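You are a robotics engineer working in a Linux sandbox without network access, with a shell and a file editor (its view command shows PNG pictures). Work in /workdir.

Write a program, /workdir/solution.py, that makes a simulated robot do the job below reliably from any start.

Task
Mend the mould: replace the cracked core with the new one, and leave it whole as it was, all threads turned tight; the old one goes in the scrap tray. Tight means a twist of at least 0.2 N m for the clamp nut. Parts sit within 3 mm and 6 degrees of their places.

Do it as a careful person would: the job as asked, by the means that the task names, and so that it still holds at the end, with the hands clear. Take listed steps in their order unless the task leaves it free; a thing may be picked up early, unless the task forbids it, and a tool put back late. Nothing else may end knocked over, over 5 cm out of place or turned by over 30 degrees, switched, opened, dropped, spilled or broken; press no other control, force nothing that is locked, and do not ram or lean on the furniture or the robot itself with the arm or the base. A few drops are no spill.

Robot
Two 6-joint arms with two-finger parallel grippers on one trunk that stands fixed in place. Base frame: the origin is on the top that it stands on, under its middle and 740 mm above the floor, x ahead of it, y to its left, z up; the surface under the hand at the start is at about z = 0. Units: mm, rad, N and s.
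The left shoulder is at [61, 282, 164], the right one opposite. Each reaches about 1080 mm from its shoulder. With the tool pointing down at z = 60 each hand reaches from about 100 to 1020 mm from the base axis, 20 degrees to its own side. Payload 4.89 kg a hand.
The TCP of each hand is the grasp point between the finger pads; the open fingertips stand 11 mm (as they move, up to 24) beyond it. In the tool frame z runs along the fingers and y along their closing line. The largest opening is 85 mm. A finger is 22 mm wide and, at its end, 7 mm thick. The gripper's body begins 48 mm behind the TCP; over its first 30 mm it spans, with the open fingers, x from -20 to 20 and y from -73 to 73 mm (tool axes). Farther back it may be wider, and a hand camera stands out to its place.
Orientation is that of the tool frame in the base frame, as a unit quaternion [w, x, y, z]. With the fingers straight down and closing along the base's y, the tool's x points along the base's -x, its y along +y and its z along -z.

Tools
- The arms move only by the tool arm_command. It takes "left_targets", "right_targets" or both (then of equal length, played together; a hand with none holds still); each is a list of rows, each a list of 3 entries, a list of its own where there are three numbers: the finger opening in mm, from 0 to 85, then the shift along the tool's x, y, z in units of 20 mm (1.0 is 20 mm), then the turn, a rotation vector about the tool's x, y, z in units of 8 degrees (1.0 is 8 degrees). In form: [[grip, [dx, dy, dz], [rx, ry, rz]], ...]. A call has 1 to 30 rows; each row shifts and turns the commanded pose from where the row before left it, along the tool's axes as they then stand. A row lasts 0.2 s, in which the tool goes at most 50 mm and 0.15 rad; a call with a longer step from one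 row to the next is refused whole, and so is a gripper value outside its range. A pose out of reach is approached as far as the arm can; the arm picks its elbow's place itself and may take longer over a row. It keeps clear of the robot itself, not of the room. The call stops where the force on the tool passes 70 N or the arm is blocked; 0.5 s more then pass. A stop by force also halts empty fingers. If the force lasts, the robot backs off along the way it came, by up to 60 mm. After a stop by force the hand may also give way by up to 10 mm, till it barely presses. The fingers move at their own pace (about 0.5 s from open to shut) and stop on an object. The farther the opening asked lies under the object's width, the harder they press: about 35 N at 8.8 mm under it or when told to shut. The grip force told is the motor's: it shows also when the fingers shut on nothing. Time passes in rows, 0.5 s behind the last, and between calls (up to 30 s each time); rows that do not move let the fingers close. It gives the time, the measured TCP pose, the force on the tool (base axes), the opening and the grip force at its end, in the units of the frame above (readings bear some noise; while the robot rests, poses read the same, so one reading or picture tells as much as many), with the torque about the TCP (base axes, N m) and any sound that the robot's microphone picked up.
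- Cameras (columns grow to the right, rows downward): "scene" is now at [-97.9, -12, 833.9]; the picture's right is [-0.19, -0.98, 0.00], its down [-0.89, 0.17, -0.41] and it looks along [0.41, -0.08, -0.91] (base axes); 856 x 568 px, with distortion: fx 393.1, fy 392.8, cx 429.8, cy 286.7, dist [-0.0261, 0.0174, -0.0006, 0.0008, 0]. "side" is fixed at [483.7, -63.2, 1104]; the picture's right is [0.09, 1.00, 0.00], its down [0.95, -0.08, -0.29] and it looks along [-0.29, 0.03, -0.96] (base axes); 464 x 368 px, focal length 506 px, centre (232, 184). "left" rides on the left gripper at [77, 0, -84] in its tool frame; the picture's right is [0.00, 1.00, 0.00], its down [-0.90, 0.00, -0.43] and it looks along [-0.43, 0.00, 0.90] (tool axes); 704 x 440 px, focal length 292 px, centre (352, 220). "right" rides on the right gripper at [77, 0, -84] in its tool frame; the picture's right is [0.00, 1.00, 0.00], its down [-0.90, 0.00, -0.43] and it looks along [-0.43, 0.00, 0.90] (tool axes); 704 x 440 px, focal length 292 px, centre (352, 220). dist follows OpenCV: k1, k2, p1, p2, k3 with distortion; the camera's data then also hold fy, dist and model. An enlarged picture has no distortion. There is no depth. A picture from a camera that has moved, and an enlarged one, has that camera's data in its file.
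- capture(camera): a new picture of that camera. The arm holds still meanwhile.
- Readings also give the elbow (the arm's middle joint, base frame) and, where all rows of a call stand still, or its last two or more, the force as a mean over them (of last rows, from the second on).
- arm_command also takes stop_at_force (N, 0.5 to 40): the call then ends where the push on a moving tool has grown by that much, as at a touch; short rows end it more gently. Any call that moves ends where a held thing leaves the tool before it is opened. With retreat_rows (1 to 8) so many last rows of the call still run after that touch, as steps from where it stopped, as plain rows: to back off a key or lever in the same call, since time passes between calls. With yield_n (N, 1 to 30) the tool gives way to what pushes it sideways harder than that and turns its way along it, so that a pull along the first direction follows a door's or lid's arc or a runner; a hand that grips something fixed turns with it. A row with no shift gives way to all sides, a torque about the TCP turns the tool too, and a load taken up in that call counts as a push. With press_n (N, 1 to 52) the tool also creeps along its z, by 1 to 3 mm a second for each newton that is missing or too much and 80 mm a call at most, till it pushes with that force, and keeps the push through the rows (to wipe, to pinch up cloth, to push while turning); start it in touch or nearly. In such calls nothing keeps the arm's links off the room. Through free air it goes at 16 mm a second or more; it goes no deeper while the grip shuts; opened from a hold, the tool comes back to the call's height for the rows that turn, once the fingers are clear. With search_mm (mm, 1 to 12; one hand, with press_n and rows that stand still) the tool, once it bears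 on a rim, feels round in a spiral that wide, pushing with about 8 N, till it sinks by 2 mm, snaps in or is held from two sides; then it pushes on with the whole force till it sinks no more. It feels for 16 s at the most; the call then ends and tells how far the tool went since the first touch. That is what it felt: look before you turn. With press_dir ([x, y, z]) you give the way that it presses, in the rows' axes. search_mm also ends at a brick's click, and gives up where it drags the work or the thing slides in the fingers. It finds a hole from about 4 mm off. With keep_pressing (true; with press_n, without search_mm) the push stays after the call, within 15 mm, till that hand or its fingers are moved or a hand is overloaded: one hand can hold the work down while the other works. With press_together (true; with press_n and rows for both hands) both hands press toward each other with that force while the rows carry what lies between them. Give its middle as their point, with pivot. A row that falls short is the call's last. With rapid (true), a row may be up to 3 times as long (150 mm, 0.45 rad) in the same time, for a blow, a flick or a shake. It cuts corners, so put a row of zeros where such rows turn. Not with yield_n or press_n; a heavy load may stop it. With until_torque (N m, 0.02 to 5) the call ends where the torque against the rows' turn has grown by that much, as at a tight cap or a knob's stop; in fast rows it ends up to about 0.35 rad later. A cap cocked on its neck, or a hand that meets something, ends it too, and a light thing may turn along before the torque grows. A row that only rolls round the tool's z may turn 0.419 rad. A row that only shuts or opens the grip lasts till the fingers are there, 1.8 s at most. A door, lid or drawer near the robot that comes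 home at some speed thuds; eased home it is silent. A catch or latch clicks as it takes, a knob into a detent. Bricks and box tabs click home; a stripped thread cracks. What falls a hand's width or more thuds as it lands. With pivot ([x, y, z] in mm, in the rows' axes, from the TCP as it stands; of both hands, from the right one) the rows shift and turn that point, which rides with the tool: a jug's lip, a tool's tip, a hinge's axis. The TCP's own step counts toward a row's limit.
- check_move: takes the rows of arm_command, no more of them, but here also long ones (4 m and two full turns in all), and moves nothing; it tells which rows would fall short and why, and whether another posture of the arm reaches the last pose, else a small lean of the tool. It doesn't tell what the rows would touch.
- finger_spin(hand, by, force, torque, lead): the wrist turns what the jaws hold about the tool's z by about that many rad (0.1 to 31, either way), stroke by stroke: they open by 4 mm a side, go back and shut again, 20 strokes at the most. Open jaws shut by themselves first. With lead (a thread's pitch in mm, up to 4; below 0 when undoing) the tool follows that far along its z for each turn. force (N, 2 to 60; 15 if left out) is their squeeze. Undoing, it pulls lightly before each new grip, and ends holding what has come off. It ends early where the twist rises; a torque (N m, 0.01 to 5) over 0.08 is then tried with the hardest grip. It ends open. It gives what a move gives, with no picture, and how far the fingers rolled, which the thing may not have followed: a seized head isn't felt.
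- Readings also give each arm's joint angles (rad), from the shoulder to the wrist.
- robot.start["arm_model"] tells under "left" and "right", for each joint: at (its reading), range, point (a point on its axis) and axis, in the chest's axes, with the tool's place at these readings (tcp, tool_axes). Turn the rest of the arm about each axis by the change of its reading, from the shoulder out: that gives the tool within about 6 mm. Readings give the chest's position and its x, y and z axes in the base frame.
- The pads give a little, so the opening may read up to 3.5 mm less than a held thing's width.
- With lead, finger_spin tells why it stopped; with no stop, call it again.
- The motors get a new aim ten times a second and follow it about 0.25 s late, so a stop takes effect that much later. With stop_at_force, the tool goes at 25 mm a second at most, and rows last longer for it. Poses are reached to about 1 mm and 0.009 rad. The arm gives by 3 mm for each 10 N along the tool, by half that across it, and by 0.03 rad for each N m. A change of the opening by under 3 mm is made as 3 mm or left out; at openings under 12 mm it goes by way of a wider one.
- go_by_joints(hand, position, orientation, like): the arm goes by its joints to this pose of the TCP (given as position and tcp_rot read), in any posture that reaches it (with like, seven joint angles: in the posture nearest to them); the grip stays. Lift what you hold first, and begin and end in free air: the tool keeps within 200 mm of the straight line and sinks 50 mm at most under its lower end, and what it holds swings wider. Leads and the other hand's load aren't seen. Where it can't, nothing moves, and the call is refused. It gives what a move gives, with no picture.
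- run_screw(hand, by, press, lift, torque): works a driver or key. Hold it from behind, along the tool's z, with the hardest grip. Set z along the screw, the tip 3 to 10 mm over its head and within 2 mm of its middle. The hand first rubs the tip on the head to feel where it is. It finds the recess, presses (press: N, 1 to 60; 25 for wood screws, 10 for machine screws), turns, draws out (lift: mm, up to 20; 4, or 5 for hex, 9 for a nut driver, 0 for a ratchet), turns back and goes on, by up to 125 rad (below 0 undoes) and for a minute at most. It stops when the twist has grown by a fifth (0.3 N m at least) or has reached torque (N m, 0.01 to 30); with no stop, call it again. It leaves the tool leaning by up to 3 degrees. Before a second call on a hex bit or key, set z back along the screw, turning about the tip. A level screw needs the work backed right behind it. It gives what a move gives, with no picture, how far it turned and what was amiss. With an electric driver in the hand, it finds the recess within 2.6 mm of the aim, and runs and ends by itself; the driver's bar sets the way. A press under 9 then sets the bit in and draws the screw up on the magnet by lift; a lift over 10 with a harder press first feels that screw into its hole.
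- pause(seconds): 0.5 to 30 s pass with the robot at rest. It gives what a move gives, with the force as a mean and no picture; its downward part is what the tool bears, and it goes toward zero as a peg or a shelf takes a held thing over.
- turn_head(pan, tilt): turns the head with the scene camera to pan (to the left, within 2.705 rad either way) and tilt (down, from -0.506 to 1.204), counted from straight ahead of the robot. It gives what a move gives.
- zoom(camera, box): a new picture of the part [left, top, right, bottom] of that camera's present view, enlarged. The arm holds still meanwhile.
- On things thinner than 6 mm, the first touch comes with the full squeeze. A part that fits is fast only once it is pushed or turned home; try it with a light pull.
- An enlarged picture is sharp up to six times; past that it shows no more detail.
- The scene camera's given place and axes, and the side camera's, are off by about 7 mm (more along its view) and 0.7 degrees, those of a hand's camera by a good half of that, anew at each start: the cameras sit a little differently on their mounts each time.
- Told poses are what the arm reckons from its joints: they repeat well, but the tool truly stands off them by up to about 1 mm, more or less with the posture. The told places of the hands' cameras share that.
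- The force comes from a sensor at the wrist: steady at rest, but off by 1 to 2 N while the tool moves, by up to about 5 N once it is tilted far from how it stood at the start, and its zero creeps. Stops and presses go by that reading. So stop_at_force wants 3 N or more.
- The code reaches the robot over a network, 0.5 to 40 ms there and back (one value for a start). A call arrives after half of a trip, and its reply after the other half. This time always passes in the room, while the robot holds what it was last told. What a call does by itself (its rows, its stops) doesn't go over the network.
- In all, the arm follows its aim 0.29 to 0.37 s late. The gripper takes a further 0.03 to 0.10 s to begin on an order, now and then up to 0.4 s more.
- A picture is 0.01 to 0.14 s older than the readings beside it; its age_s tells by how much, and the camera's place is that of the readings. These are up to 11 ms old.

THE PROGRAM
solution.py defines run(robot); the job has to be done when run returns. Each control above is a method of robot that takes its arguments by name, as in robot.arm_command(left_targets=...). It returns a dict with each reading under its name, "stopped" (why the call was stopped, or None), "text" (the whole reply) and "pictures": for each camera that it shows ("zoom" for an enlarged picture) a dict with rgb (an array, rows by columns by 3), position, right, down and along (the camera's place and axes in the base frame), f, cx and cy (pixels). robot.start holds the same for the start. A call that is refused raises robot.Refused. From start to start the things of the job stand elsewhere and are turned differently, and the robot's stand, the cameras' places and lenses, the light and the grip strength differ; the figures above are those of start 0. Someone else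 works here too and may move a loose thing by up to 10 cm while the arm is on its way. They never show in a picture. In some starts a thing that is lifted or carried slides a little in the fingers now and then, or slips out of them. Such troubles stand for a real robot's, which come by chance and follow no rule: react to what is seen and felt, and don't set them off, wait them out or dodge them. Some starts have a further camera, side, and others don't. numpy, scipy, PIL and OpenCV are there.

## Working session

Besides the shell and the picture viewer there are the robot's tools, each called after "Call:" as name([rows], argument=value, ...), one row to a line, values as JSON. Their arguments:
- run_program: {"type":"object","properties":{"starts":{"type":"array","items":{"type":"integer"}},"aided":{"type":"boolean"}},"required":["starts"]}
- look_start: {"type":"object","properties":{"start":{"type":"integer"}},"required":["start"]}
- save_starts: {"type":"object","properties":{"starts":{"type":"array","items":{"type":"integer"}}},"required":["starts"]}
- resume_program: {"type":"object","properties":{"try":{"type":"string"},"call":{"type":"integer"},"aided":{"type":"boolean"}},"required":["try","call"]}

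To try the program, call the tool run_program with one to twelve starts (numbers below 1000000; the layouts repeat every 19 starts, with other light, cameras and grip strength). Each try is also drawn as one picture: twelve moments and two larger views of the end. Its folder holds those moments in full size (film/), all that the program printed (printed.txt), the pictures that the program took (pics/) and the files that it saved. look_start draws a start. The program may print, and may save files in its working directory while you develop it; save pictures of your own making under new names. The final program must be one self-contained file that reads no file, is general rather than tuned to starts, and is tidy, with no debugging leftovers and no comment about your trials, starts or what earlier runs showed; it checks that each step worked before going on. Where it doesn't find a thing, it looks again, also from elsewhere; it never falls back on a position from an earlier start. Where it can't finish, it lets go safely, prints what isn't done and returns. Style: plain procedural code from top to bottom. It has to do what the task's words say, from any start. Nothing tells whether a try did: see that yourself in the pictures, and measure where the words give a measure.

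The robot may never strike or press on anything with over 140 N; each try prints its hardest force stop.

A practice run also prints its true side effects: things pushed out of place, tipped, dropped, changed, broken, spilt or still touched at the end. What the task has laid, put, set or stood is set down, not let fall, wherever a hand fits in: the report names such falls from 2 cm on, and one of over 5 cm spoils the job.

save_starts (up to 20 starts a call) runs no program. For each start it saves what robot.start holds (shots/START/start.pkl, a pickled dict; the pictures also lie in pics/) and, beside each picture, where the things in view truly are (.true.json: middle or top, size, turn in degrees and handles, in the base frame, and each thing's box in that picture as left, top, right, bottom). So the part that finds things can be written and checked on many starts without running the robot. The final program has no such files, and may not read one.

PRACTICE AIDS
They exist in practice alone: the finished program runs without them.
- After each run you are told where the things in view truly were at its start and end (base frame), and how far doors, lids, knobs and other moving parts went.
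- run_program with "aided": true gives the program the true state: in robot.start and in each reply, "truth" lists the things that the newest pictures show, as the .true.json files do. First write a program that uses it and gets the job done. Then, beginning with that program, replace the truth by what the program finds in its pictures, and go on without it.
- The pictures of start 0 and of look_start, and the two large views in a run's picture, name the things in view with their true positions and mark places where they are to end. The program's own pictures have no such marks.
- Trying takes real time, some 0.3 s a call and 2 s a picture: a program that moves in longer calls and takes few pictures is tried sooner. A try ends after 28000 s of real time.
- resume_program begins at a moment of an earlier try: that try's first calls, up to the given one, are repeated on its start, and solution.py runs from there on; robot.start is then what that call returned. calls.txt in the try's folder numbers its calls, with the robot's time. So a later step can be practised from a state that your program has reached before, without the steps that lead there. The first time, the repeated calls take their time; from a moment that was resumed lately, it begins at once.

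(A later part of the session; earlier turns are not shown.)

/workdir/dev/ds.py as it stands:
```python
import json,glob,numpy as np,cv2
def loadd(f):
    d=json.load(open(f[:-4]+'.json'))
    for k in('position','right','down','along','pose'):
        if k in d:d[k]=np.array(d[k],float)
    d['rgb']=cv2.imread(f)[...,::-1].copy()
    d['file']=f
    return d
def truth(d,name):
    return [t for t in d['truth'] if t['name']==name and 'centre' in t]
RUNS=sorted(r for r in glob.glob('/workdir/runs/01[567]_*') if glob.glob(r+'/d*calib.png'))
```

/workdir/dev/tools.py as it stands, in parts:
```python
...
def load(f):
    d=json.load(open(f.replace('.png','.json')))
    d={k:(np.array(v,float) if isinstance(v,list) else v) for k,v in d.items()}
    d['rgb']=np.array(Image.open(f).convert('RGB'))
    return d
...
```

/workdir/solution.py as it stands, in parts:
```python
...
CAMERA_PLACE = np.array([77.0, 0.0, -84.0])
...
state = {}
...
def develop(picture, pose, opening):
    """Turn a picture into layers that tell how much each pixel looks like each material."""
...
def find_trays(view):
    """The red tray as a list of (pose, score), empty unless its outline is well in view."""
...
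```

```bash
cd /workdir; sed -n 1060,1381p solution.py
```

```text
    over = thing["floor"] + kind["size"][2] + 14 + tip_reach(kind["opening"])
    if not any(travel([*thing["xy"], over, yaw, 0.0], kind["opening"]) for yaw in yaws):
        raise Failed("there is no way to the " + name)
    line_up(thing["xy"])
    return feel_to(thing["floor"] + kind["hang"], 6.0, 4.0) < 2.0


def grip_afresh(xy, z, yaw):
    """Open the fingers round a nut, turn the wrist back to yaw and shut them; returns whether they find the nut."""
    set_grip(38)
    start = np.array([*xy, z, aim()[3], 0.0])
    play([start, *line(start, np.array([*xy, z, yaw, 0.0]), 35.0, 23.0)])
    set_grip(0)
    return grips(NUT)


def unscrew(name):
    """Turn a nut off its stud, a full sweep of the wrist at a time; returns whether the hand holds it free."""
    thing = world["things"][name]
    first, last = heading(thing["xy"]) - ROLL_RANGE, heading(thing["xy"]) + ROLL_RANGE
    z, loose = thing["floor"] + NUT["hang"], NUT["seat"] + NUT["hang"]
    if not reach_round(name, [first]):
        return False
    for stroke in range(12):
        if not grip_afresh(thing["xy"], z, first):
            return False
        if stroke == 0:
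            move(yaw=first + 24, turn=4.0)
        z = min(z + PITCH * (last - first) / 360, loose)
        move(z=z, yaw=last, turn=23.0)
        if z > loose - 1.5 and feel_to(z + 5, 4.0, 1.5) < 0.1:
            thing["floor"] = aim()[2] - NUT["hang"]
            return take_hold(name)
    raise Failed("the %s does not come off" % name)


def take_from_mould(name):
    """Free a part from its place on the mould and draw it clear of its pin; returns whether the hand holds it."""
    kind, xy = KINDS[name], world["seats"][name]
    yaws = sorted(yaws_at(xy, 180.0, world["mould"][2]), key=lambda yaw: abs(yaw - world["mould"][2]))
    if not (unscrew(name) if kind is NUT else reach_round(name, yaws) and take_hold(name)):
        let_go(kind, 40.0)
        locate(name)
        return False
    if feel_to(kind["pin"] + 14 + kind["hang"], 30.0, 5.0) > 2.0:
        let_go(kind, 40.0)
        raise Failed("the %s sticks" % name)
    return True


def grasp_cost(kind, thing, pose, failed):
    """What speaks against a grasp: it is askew, it has failed before, or it cannot stand the thing upright."""
    needed, skew = righting_tilt(thing, pose), wrapped(pose[3] - thing["yaw"])
    cost = 15 * sum(abs(wrapped(2 * (pose[3] - other[3]))) < 50 and pose[4] == other[4] for other in failed)
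    if thing["lean"] % 180:
        cost += 10 * abs(np.sin(np.radians(2 * skew)))
    if kind is PLATE:
        cost += 15 * (abs(skew) > 90)
    elif kind is not SCRAP:
        cost += 90 if needed is None else 0.8 * max(needed - TILTS[-1], TILTS[0] - needed, 0)
    return cost


def grasps(name, failed):
    """Poses for taking a loose thing, best first."""
    kind, thing = KINDS[name], world["things"][name]
    middle, frame = resting(kind, [*thing["xy"], thing["yaw"], thing["lean"], thing["floor"]])
    pads = middle + (kind["hang"] - PAD_DEPTH - kind["size"][2] / 2) * frame[:, 2]
    spacing, tilts, shifts = (180.0, [0], (0, -12, 12, -24, 24)) if kind is PLATE else (15.0, TILTS, (0, -7, 7))
    shape, boxes, choices = hand_shape(kind["opening"]), obstacles(name), []
    for yaw, tilt, shift in product(yaws_at(thing["xy"], spacing, thing["yaw"]), tilts, shifts):
        pose = np.array([*(pads + [*(shift * unit(yaw)), 0] - PAD_DEPTH * orient(yaw, tilt)[:, 2]), yaw, tilt])
        pose[2] = max(pose[2], thing["floor"] + 3.0 + depth(pose, shape))
        choices.append((pose, grasp_cost(kind, thing, pose, failed) + abs(shift) * 1.5))
    top = [*thing["xy"], thing["floor"] + kind["size"][2]]
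    return ranked(choices, shape, boxes[boxes[:, 5] > thing["floor"] + 2], top)


def take_from_bench(name, failed):
    """Take a loose thing, going by a fresh look at it; returns whether the hand holds it."""
    kind, thing = KINDS[name], world["things"][name]
    pose = approach(grasps(name, failed), kind["opening"], max(SAFE_HEIGHT, thing["floor"] + kind["size"][2] + 18))
    if pose is None:
        raise Failed("the %s is out of reach" % name)
    if thing["how"] == "spotted":
        if not spot(name, [look()]):
            search(name)
            return False
        shift, turn = (world["things"][name][key] - thing[key] for key in ("xy", "yaw"))
        if np.linalg.norm(shift) > 3.5 or kind is PLATE and abs(turn) > 4:
            return False
        pose = pose + [*shift, 0.0, turn if kind is PLATE else 0.0, 0.0]
        move(xy=pose[:2], yaw=pose[3])
    line_up(pose[:2])
    hover = aim()[2]
    if feel_to(pose[2], 6.0, 5.0) < 2.0 and take_hold(name):
        return True
    failed.append(pose)
    move(z=hover, step=15.0)
    search(name, upright=False)
    return False


def pick_up(name):
    failed = []
    for _ in range(8):
        if take_from_mould(name) if world["things"][name]["how"] == "seated" else take_from_bench(name, failed):
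            return
    raise Failed("the %s could not be picked up" % name)


# ---------------------------------------------------------------- putting down

def holding_pose(xy, floor, yaw, tilt=0.0):
    """The hand's pose when what it carries rests at xy on that floor."""
    load = state["load"]
    middle = resting(load["kind"], [*xy, yaw, tilt - load["tilt"], floor])[0]
    return np.array([*(middle - orient(yaw, tilt) @ load["middle"]), yaw, tilt])


def load_place():
    pose = aim()
    return (pose[:3] + orient(pose[3], pose[4]) @ state["load"]["middle"])[:2]


def parking_poses(tilt, avoid):
    """Poses that set the load down on bare mat close by, with room all round, best first."""
    kind, here = state["load"]["kind"], aim()
    ample = 25 if kind is PLATE else 40 if state["load"]["upright"] else 60
    length, width, _ = kind["size"]
    shape, boxes = np.concatenate([hand_shape(kind["opening"]), load_shape()]), obstacles()
    if kind is NUT:
        boxes = np.concatenate([boxes, placed([(0, 0, 90, 130, 20)], on_mould(0), world["mould"][2])])
    places = np.array([(x, y, yaw) for x in range(120, 500, 20) for y in range(-340, 340, 20)
                       if 310 < np.linalg.norm((x, y) - ARM_BASE[HAND]) < 800
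                       and all(np.linalg.norm((x, y) - xy) > 70 for xy in avoid)
                       for yaw in range(-90, 241, 30)], float)
    places = places[gaps(places, boxes).min(1) > width + 12]
    outline = grid(np.linspace(-length - 10, length + 10, 7), np.linspace(-width - 10, width + 10, 4), 0.0)
    bare = np.max([rate(lambda p: share([view], "mat", outline, p, 1.0), places) for view in world["views"]], 0)
    places = places[bare > 0.9]
    away = np.linalg.norm(places[:, :2] - here[:2], axis=1) + np.abs(places[:, 2] - here[3]) / 3
    rated = []
    for index in away.argsort():
        xy, yaw = places[index, :2], places[index, 2]
        pose = holding_pose(xy, 0.0, yaw, tilt)
        if abs(yaw - heading(xy)) > ROLL_RANGE - 15 or not within_reach(pose, 200):
            continue
        points = hand_points(pose, shape)
        room, lowest = min(clearance(points, boxes), ample), points[:, 2].min()
        if room > 12 and lowest > -8:
            rated.append((8 * room - away[index], room, at_height(pose, pose[2] - lowest)))
        if sum(entry[1] == ample for entry in rated) >= 24:
            break
    return [pose for _, _, pose in sorted(rated, key=lambda entry: -entry[0])]


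def set_aside():
    """Set the load down on the bench, as upright as the hand can turn it; returns whether it stands upright."""
    load, avoid, touches = state["load"], [], [0.0]
    name, kind = load["name"], load["kind"]
    for _ in range(4):
        pose = approach(parking_poses(np.clip(load["tilt"], TILTS[0], TILTS[-1]), avoid), kind["opening"])
        if pose is None:
            break
        hover = aim()[2]
        feel_to(pose[2] - 14, 4.0, 4.0)
        early = aim()[2] - pose[2]
        if early < 11 or any(abs(early - touch) < 3 for touch in touches):
            note(name, "spotted", load_place(), pose[3] - load["turn"])
            let_go(kind, hover - aim()[2] + 5)
            if not (load["upright"] and spot(name, [look()])):
                search(name, upright=False)
            return world["things"][name]["lean"] == 0 and world["things"][name]["floor"] == 0
        avoid.append(load_place())
        touches.append(early)
        move(z=hover, step=15.0)
    raise Failed("there is no free place for the " + name)


def put_in_tray():
    """Set the load on the tray's floor; returns whether it is seen there."""
    name, kind = state["load"]["name"], state["load"]["kind"]
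    tray, boxes = world["things"]["scrap tray"], obstacles()
    places = [tray["xy"] + along * unit(tray["yaw"]) + across * unit(tray["yaw"] + 90)
              for along, across in ((0, 0), (25, 0), (-25, 0), (25, 12), (-25, 12), (25, -12), (-25, -12))]
    choices = [(holding_pose(xy, TRAY_FLOOR, yaw, tilt), np.linalg.norm(xy - tray["xy"]) / 10)
               for xy in places for yaw in yaws_at(xy, 30.0, tray["yaw"]) for tilt in TILTS[:5]]
    shape = np.concatenate([hand_shape(kind["opening"]), load_shape()])
    pose = approach(ranked(choices, shape, boxes[boxes[:, 5] > TRAY_FLOOR]), kind["opening"], 64.0)
    if pose is None:
        raise Failed("the scrap tray is out of reach")
    if not spot("scrap tray", [look()]):
        search("scrap tray")
    moved = np.linalg.norm(world["things"]["scrap tray"]["xy"] - tray["xy"]) > 9
    if moved or approach([pose], kind["opening"], 64.0) is None:
        return False
    hover = aim()[2]
    feel_to(pose[2] - 14, 4.0, 4.0)
    if aim()[2] > pose[2] + 14:
        move(z=hover, step=15.0)
        search("scrap tray")
        return False
    xy = load_place()
    note(name, "examined", xy, floor=TRAY_FLOOR)
    let_go(kind, 70.0)
    view, place = look(), np.array([[*xy, 0.0]])
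    if not (share([view], "red", rings([26], TRAY_FLOOR), place)[0] > 0.3
            and share([view], kind["stands_out"], rings((5, 9), TRAY_FLOOR + 18), place)[0] > 0.3):
        search("scrap tray")
        search(name, upright=False)
    return world["things"][name]["floor"] == TRAY_FLOOR


def lower_onto_seat():
    """Lower the load over its pin; returns whether it came to rest on its seat."""
    load = state["load"]
    kind, xy = load["kind"], world["seats"][load["name"]]
    if kind is NUT:
        yaws = [heading(xy) + ROLL_RANGE]
    elif kind is PLATE:
        yaws = yaws_at(xy, 360.0, world["mould"][2] + load["turn"])
    else:
        yaws = yaws_at(xy, 180.0, world["mould"][2])
    for yaw in yaws:
        pose = holding_pose(xy, kind["seat"], yaw)
        hover = pose[2] + kind["pin"] + 14 - kind["seat"]
        if travel(at_height(pose, hover)):
            line_up(pose[:2])
            feel_to(pose[2] - 5, kind["force"], 2.5)
            if aim()[2] > pose[2] + 2.5:
                play([aim()] * 3, press_n=kind["force"] + 4, search_mm=3)
            if aim()[2] < pose[2] + kind["slack"]:
                return True
            move(z=hover, step=8.0)
            break
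    return False


def screw_down(xy):
    """Run a nut down its stud, a full sweep of the wrist at a time; returns whether it stands the full twist."""
    first, last, seated = heading(xy) + ROLL_RANGE, heading(xy) - ROLL_RANGE, NUT_SEAT + NUT["hang"]
    state["load"] = None
    for _ in range(13):
        if not grip_afresh(xy, seated + 2.4, first):
            break
        if ("torque" in move(z=seated + 0.4, yaw=last, turn=23.0, until_torque=0.15)
                and grip_afresh(xy, seated + 0.3, heading(xy) + 40)
                and "torque" in move(yaw=aim()[3] - 60, turn=2.2, until_torque=TWIST)):
            return True
    return False


def fit_on_mould():
    """Put the load at its place on the mould, a nut turned tight; returns whether it is seen there."""
    load = state["load"]
    name, kind = load["name"], load["kind"]
    if not (load["upright"] and load["tilt"] == 0 and lower_onto_seat()):
        set_aside()
        return False
    xy, floor = world["seats"][name], NUT_SEAT if kind is NUT else kind["seat"]
    fast = kind is not NUT or screw_down(load_place())
    note_home(name, floor)
    let_go(kind, 35.0)
    if fast and any(shows_home(view, name, floor) for view in views_of_mould(xy)):
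        return True
    locate(name)
    return False


def bring(name, put):
    """Take a thing and have 'put' set it down, until that tells that it is where it belongs."""
    for _ in range(12):
        try:
            if not state["load"]:
                pick_up(name)
            if put():
                return
        except Dropped:
            note(name, "examined", load_place(), aim()[3] - state["load"]["turn"])
            let_go(KINDS[name], 30.0)
            locate(name)
    raise Failed("the %s could not be put in its place" % name)


# ---------------------------------------------------------------- the job

def withdraw():
    """Put down whatever is still held and lift the open hand clear."""
    try:
        if state["load"]:
            set_aside()
    except (Failed, Dropped, state["robot"].Refused):
        holding, state["load"] = state["load"] and grips(state["load"]["kind"]), None
        if holding:
            feel_to(20.0, 4.0, 5.0)
    set_grip(min(85.0, max(44.0, float(reading("opening")) + 18)))
    move(z=max(aim()[2], 240.0))


def run(robot):
    state.update(robot=robot, reply=robot.start, aim={}, rot={}, grip={"left": 85, "right": 85}, load=None,
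                 mount=np.zeros(6), gain=1.0)
    world.update(mould=None, leaflet=None, things={}, seats={}, views=[])
    resync("left")
    resync("right")
    left_to_do = ["cracked core into the scrap tray", "new core into its pocket", "cavity plate back on",
                  "first nut tight", "second nut tight"]
    try:
        find_everything()
        for name in ("first nut", "second nut", "cavity plate"):
            bring(name, set_aside)
        find_cracked_core()
        bring("cracked core", put_in_tray)
        left_to_do.pop(0)
        for name in ("new core", "cavity plate", "first nut", "second nut"):
            bring(name, fit_on_mould)
            left_to_do.pop(0)
        print("Done: the mould is whole with the new core, and the cracked one is in the scrap tray.")
    except (Failed, robot.Refused) as reason:
        print("Stopped: %s. Not done: %s." % (reason, "; ".join(left_to_do)))
    withdraw()
```

```bash
cd /workdir; cat > dev/sheet.py <<'EOF'
import sys, glob, os, cv2, numpy as np
d, out = sys.argv[1], sys.argv[2]
lo, hi = (int(sys.argv[3]), int(sys.argv[4])) if len(sys.argv) > 4 else (1, 9999)
fs = [f for f in sorted(glob.glob(d + '/pics/*_right.png')) if lo <= int(os.path.basename(f)[:3]) <= hi]
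tiles = []
for f in fs:
    im = cv2.resize(cv2.imread(f), (352, 220), interpolation=cv2.INTER_AREA)
    cv2.putText(im, os.path.basename(f)[:3], (4, 16), cv2.FONT_HERSHEY_SIMPLEX, 0.55, (0, 255, 255), 2)
    tiles.append(im)
while len(tiles) % 5: tiles.append(np.zeros_like(tiles[0]))
cv2.imwrite(out, np.vstack([np.hstack(tiles[i:i+5]) for i in range(0, len(tiles), 5)]))
EOF
python dev/sheet.py runs/036_start778336 /tmp/s778336.png 80 400
```

```text
(no output)
```

View /tmp/s778336.png

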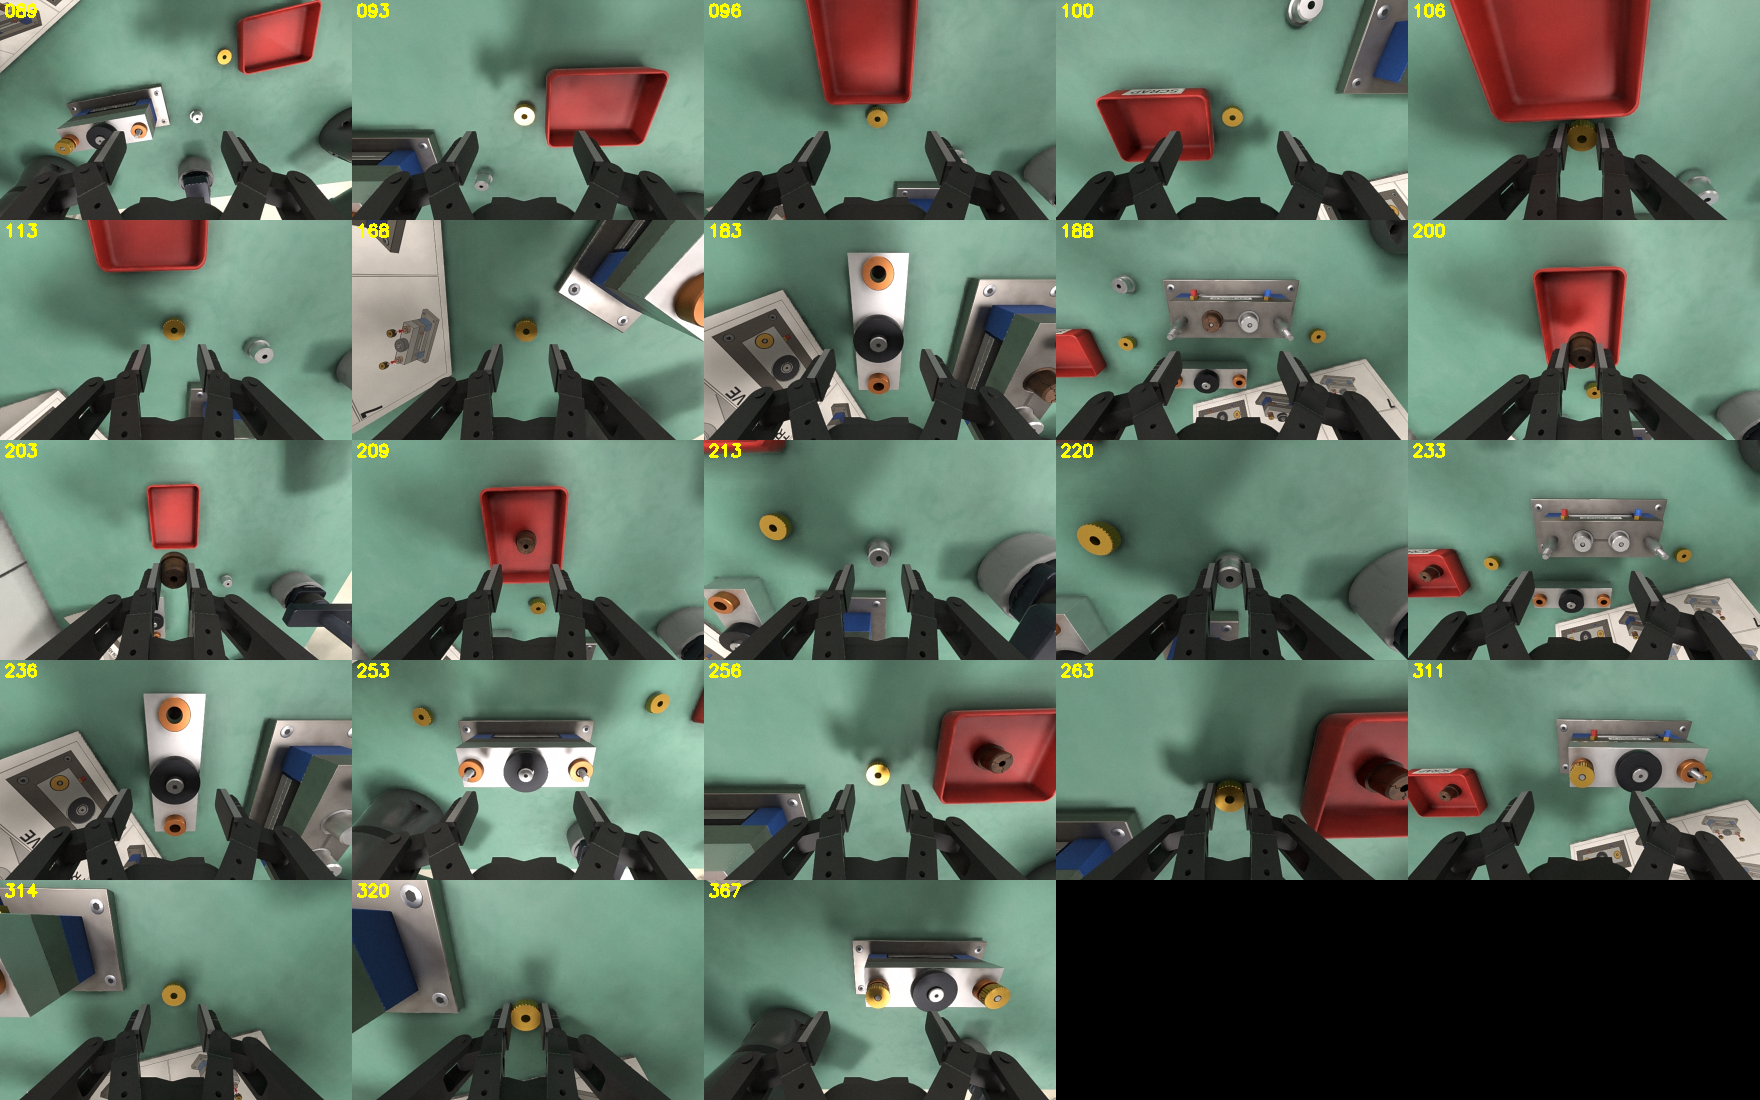

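```bash
cd /workdir; for s in 208226 778942 563390 167272 11707 174164 182303 236217; do echo $s: $(ls runs/036_start$s/pics | grep right.png | cut -c1-3 | tr '\n' ' '); done; cat dev/t7.py | head -40
```

```text
208226: 000 003 008 012 016 019 023 026 090 146 163 167 176 179 186 189 196 202 205 210 223 226 241 244 257 260 265 312 315 321 368
778942: 000 003 009 013 017 020 024 027 031 034 038 041 102 158 173 177 189 193 199 202 209 220 223 243 246 250 298 301 309 357
563390: 000 003 008 012 016 019 023 026 091 146 161 165 174 181 184 188 197 200 203 206 212 220 224 227 230 236 246 249 262 265 272 318 321 326 376
167272: 000 003 010 013 018 021 025 028 091 145 162 167 176 182 185 189 196 209 212 225 228 241 244 251 295 299 302 309 357
11707: 000 003 008 012 016 019 023 026 089 145 159 163 175 182 185 193 206 209 221 224 240 244 251 259 263 266 269 274 324 327 333 382
174164: 000 003 009 013 017 020 024 027 091 146 162 166 178 182 188 192 197 208 211 231 234 239 288 291 299 346
182303: 000 003 008 012 016 019 023 026 090 146 159 164 175 182 185 192 204 207 223 227 234 283 286 289 295 342
236217: 000 003 008 012 016 019 023 026 090 145 159 164 173 179 183 188 201 204 223 226 230 276 280 285 333
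import sys,time;sys.path.insert(0,'/workdir/dev')
from ds import *
exec(open('/workdir/dev/p1.py').read()+open('/workdir/dev/p2.py').read()+open('/workdir/dev/p3.py').read())
np.set_printoptions(precision=1,suppress=True,linewidth=200)
def dv(f):
    d=loadd(f);state.update(mount=np.array(d['mount']),load=None);state.setdefault('gain',1.0)
    w=d['world'];world.update(mould=np.array(w['mould']),leaflet=None if w['leaflet'] is None else np.array(w['leaflet']),things={k:dict(dict(lean=0,how='spotted'),**{a:(np.array(b) if isinstance(b,list) else b) for a,b in t.items()}) for k,t in w['things'].items()},seats={k:np.array(v) for k,v in w.get('seats',{}).items()})
    v=develop(d,d['pose'],d['opening']);v['d']=d;return v
if __name__=='__main__':
    from fallen import cases
    for i,c in enumerate(cases()):
        t=c['t'];name={'clamp nut':'first nut','new core':'new core','cracked core':'cracked core'}[t['name']]
        out=[]
        for f in c['files'][:3]:
            v=dv(f);world['things']={}
            for u in v['d']['truth']:
                if 'centre' not in u or np.linalg.norm(np.array(u['centre'])-t['centre'])<3:continue
                n={'clamp nut':'second nut','cavity plate':'cavity plate','scrap tray':'scrap tray','new core':'new core','cracked core':'cracked core'}.get(u['name'])
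                if n:note(n,'spotted',u['centre'][:2],u['yaw'] if n in('scrap tray',) else u['yaw'],0,round(u['foot_top_z'][0]) if abs(u['foot_top_z'][0])>2 else 0)
            if 'cavity plate' in world['things'] and world['things']['cavity plate']['floor']>60:world['things']['cavity plate'].update(yaw=world['mould'][2],floor=70)
            note('sound core','seated',on_mould(26),0,0,60)
            t0=time.time();H=hints(name,v)
            out.append(f"{time.time()-t0:.1f}s "+' '.join(f"{np.linalg.norm(xy-t['centre'][:2]):.0f}@{fl:.0f}" for xy,fl in H[:4]))
        print(i,t['name'],round(t['centre'][2]),round(t['tilt']),' | '.join(out))
```

```bash
cd /workdir; cat > /tmp/tray.py <<'EOF'
import sys, json, cv2, numpy as np
exec(open('/workdir/solution.py').read())
np.set_printoptions(precision=1, suppress=True)
state.update(mount=np.zeros(6), gain=1.0, load=None)
d='/workdir/runs/036_start778336/pics/'
print(json.load(open(d+'089_right.json')).keys())
for n in ['003','009','013','017','020','024','027','089','093','096','100','200','203','209']:
    j=json.load(open(d+n+'_right.json'))
    j['rgb']=cv2.imread(d+n+'_right.png')[...,::-1]
    ax=np.array([j[k] for k in ('right','down','along')]).T
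    y=ax[:,0]; z=-0.43*ax[:,1]+0.903*ax[:,2]; x=np.cross(y,z)
    R=np.array([x,y,z]).T
    p=np.array(j['position'])-R@CAMERA_PLACE
    yaw=np.degrees(np.arctan2(-R[0,1],R[1,1]))
    v=develop(j,np.array([*p,yaw,0]),85 if n not in('200','203') else 24)
    print(n,p,round(yaw),[(a,round(b,2)) for a,b in find_trays(v)])
EOF
python /tmp/tray.py
python dev/sheet.py runs/036_start208226 /tmp/a.png 170 270; python dev/sheet.py runs/036_start563390 /tmp/b.png 170 275; python dev/sheet.py runs/036_start167272 /tmp/c.png 160 310; python dev/sheet.py runs/036_start11707 /tmp/d.png 170 280
```

```text
dict_keys(['position', 'right', 'down', 'along', 'f', 'cx', 'cy', 'age_s'])
003 [ 200.6 -199.6  339.6] 0 [(array([ 323.8, -192. ,   90. ]), 0.83)]
009 [200.3 109.3 340.1] 0 [(array([ 317.8, -184.5,   90. ]), 0.87)]
013 [350.4 109.3 340.2] 0 [(array([ 322.5, -183.8,   90. ]), 0.95)]
017 [223.8 146.1 174.9] -90 []
020 [224.9 146.6 175.4] 0 []
024 [224.5 147.  175. ] 89 []
027 [223.8 146.6 174.7] 180 []
089 [280.2   6.1 230.4] 169 [(array([ 322.2, -183.8,   91.9]), 0.93)]
093 [ 322.7 -103.6   94.8] 180 []
096 [ 308.1 -118.3   95.5] 90 []
100 [ 293.7 -103.9   95.3] 0 []
200 [ 320.5 -187.7  101. ] 90 []
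203 [ 320.6 -188.3  230.4] 90 [(array([ 325. , -195.8,   91.9]), 0.94)]
209 [ 320.5 -187.5  110.7] 90 []
```

View /tmp/a.png

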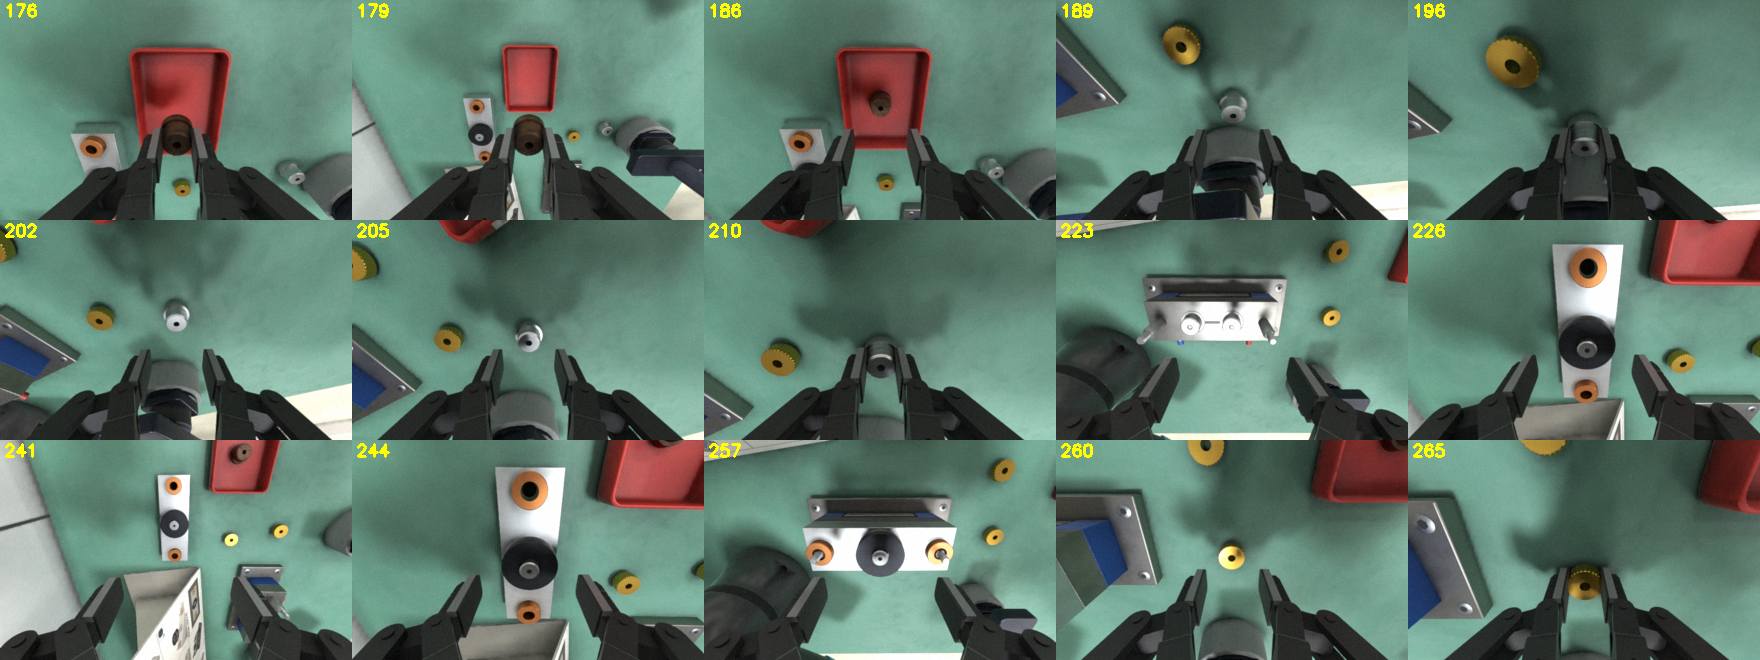

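View /tmp/b.png

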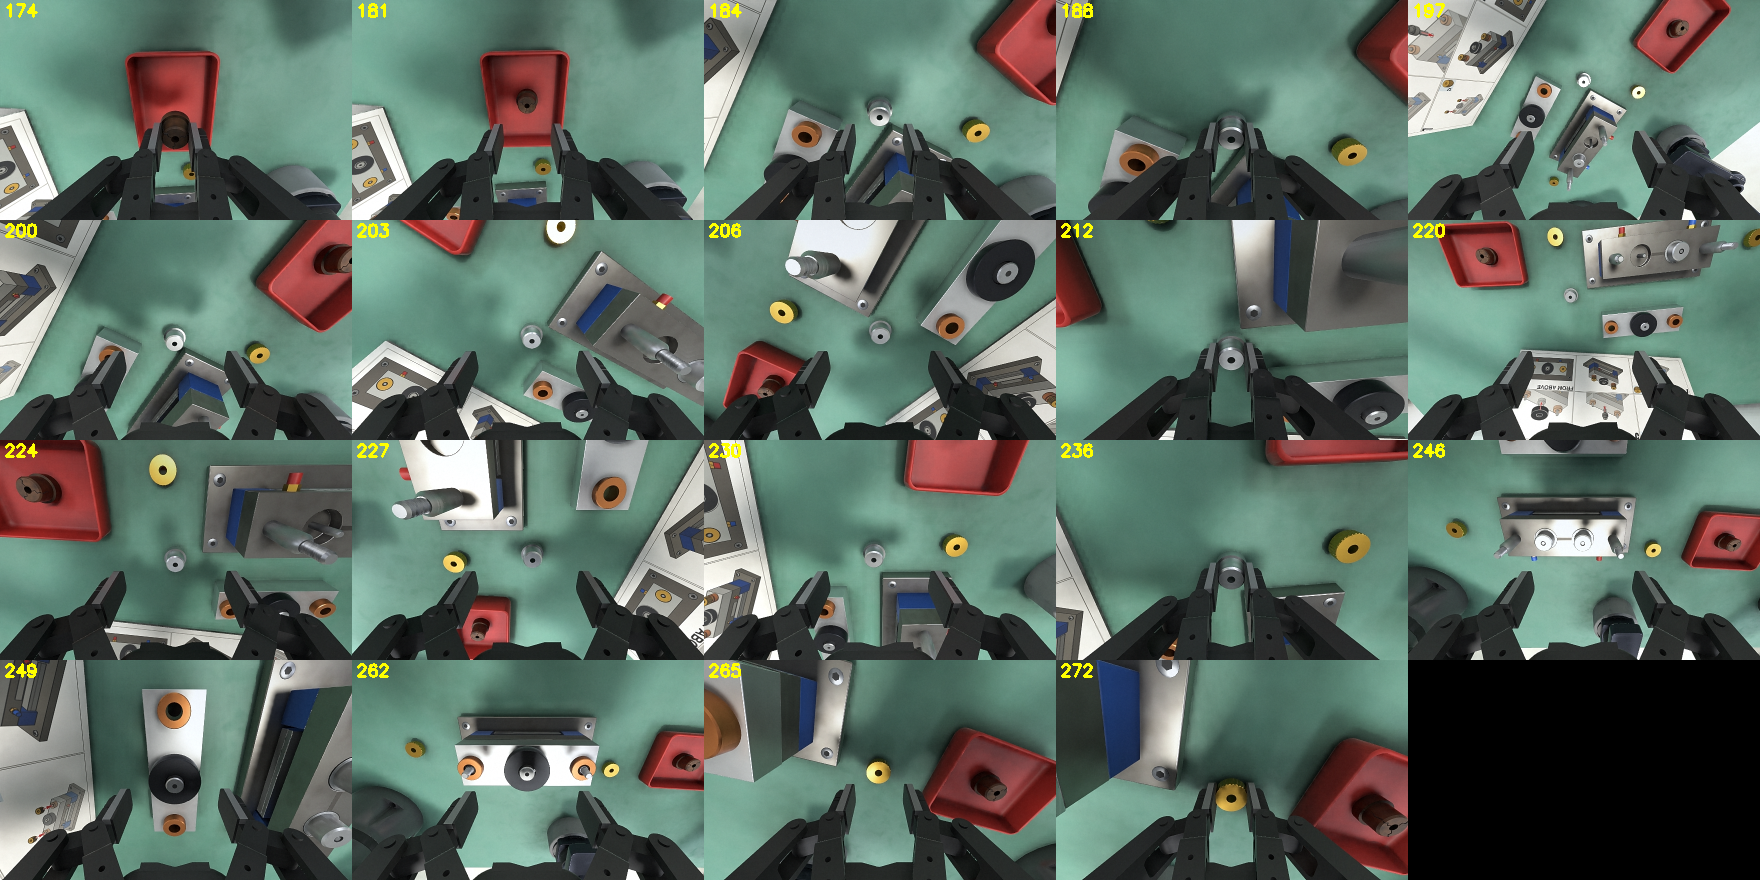

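View /tmp/c.png

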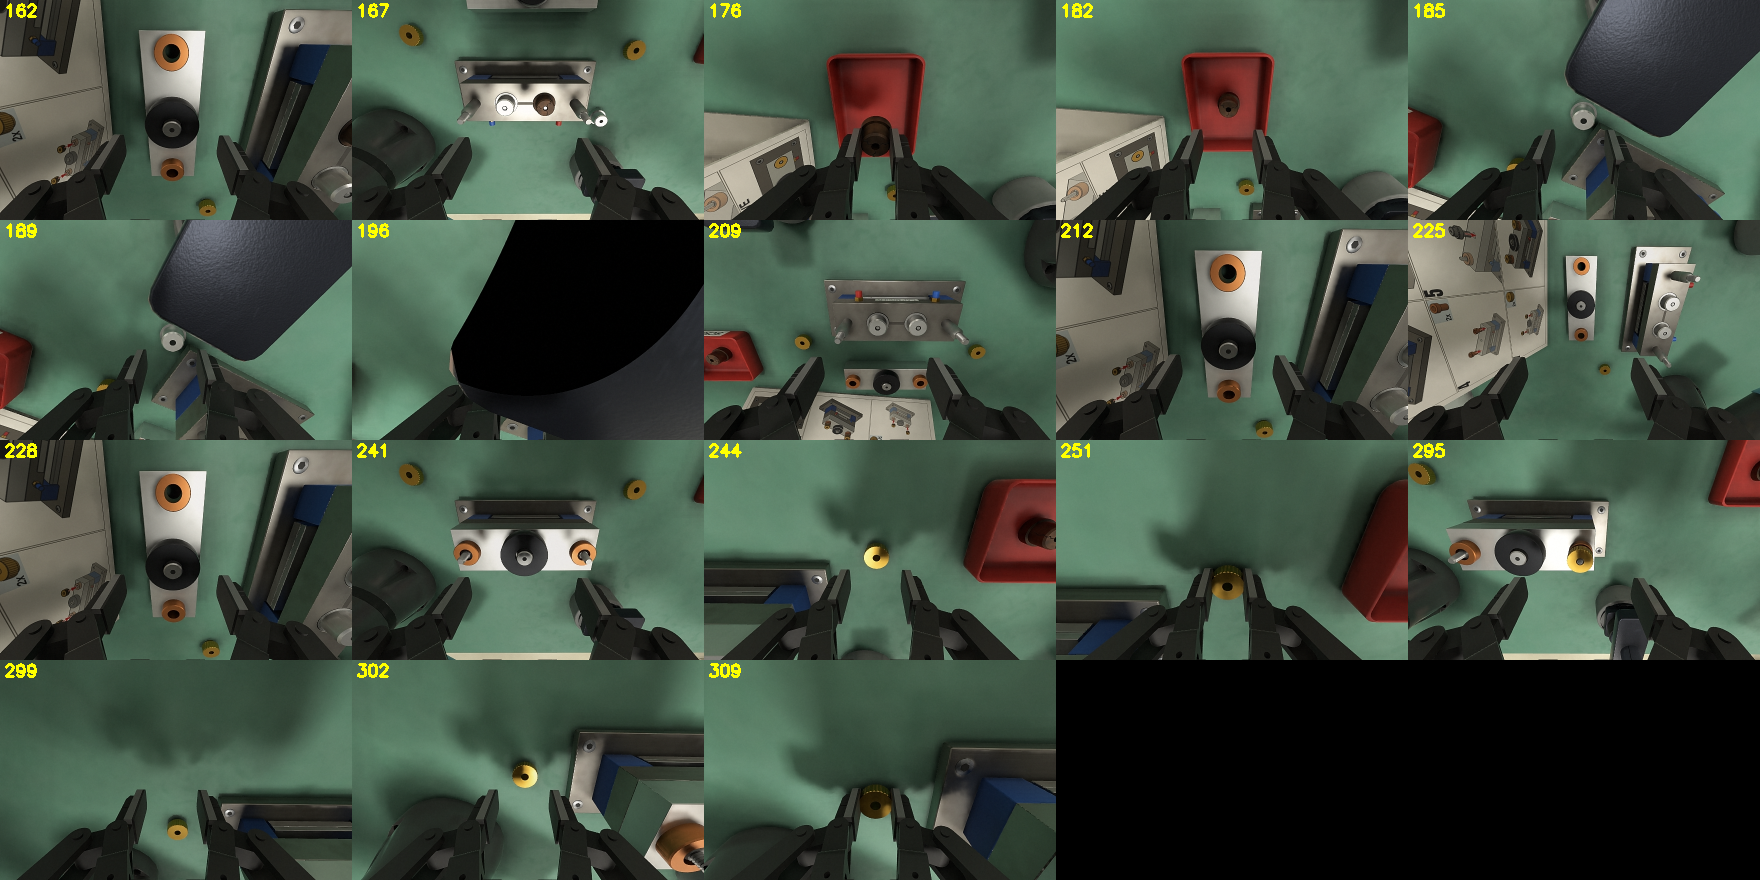

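View /tmp/d.png

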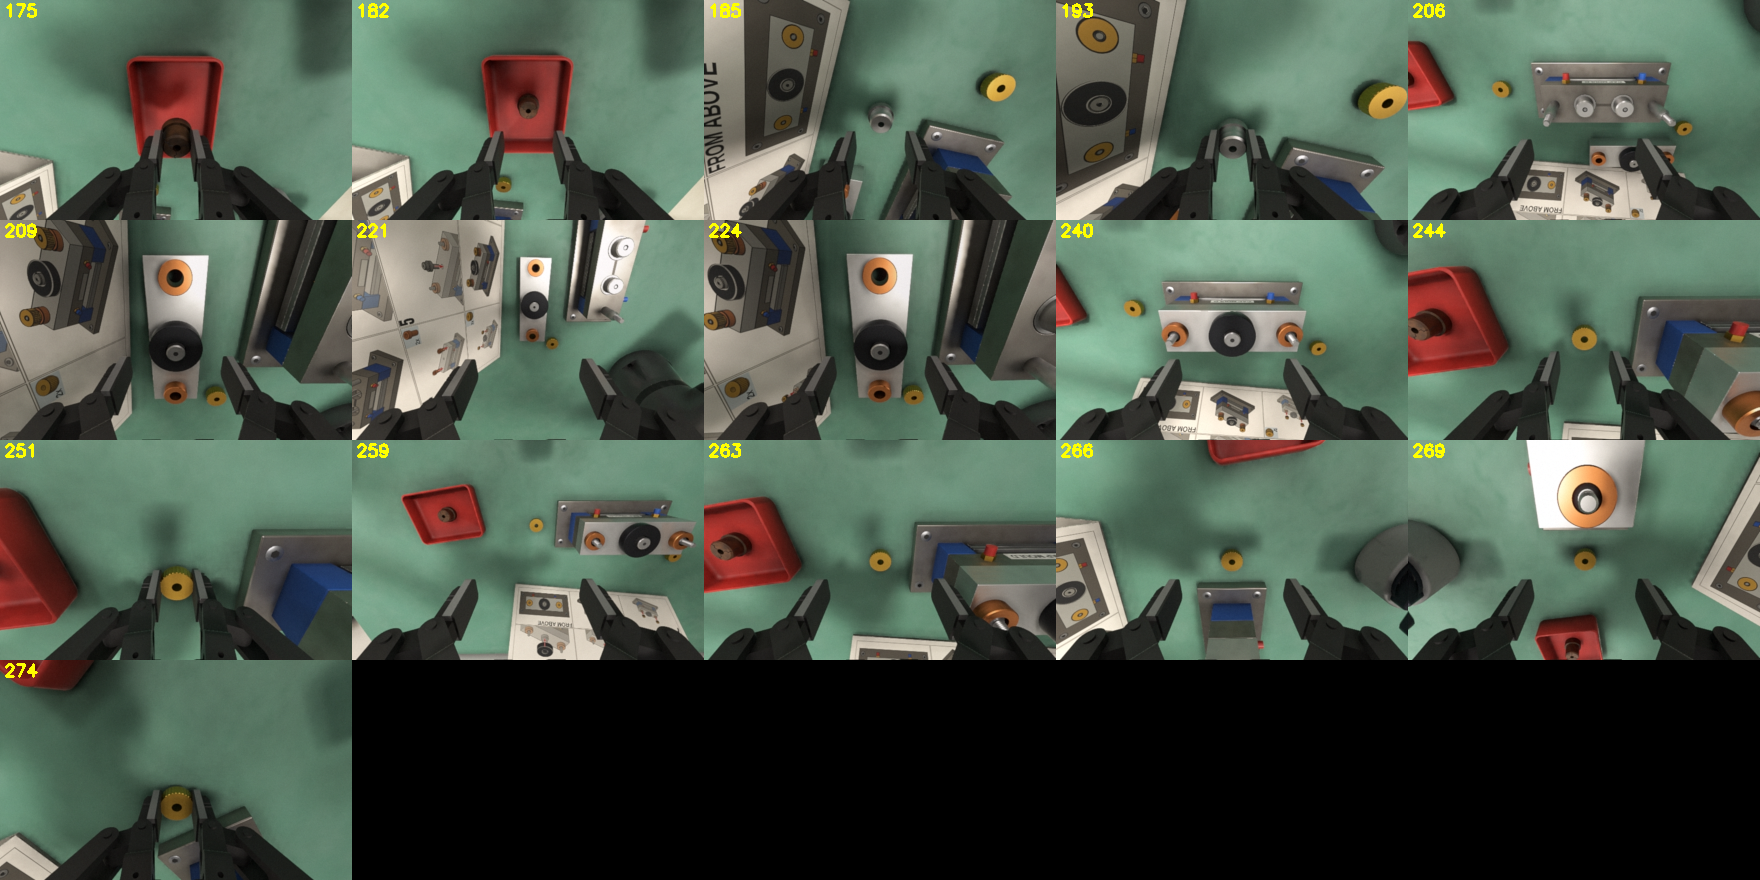

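```bash
cd /workdir; for n in 185 189 196; do cat runs/036_start167272/pics/${n}_right.json | tr -d '\n '; echo; done; python - <<'EOF'
import cv2, numpy as np
d='/workdir/runs/036_start167272/pics/'
a=[cv2.imread(d+n+'_right.png') for n in ('185','196')]
a[1]=np.clip((a[1]/255.)**0.6*255,0,255).astype(np.uint8)
cv2.imwrite('/tmp/e.png',np.hstack(a))
EOF
ls runs/036_start167272/film; sed -n 145,175p runs/036_start167272/calls.txt | tr '\n' ';'
```

```text
{"position":[59.0,-28.1,158.9],"right":[-0.5059,0.8626,0.0014],"down":[0.7775,0.4553,0.4336],"along":[0.3733,0.2206,-0.9011],"f":292.3,"cx":352.0,"cy":220.0,"age_s":0.049}
{"position":[55.7,-26.4,158.5],"right":[-0.5059,0.8626,0.0013],"down":[0.7777,0.4555,0.4332],"along":[0.3731,0.2202,-0.9013],"f":292.3,"cx":352.0,"cy":220.0,"age_s":0.041}
{"position":[55.5,-26.4,121.2],"right":[-0.506,0.8625,0.0007],"down":[0.7773,0.4558,0.4337],"along":[0.3737,0.2199,-0.9011],"f":292.3,"cx":352.0,"cy":220.0,"age_s":0.028}
00_0s.png
01_27s.png
02_64s.png
03_86s.png
04_109s.png
05_143s.png
06_201s.png
07_251s.png
08_315s.png
09_403s.png
10_564s.png
11_657s.png
145 325.4 s arm_command;146 325.4 s capture;147 326.6 s check_move;148 330.1 s arm_command;149 330.1 s capture;150 331.1 s check_move;151 336.4 s arm_command;152 336.5 s capture;153 337.6 s arm_command;154 338.7 s arm_command;155 339.8 s arm_command;156 340.9 s arm_command;157 343.6 s arm_command;158 344.9 s arm_command;159 344.9 s capture;160 346.0 s check_move;161 350.7 s arm_command;162 351.8 s arm_command;163 352.9 s arm_command;164 354.0 s arm_command;165 358.6 s arm_command;166 359.9 s arm_command;167 362.0 s arm_command;168 362.3 s check_move;169 363.4 s arm_command;170 367.3 s arm_command;171 367.3 s capture;172 367.8 s check_move;173 372.7 s arm_command;174 372.8 s capture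;175 374.1 s arm_command;
```

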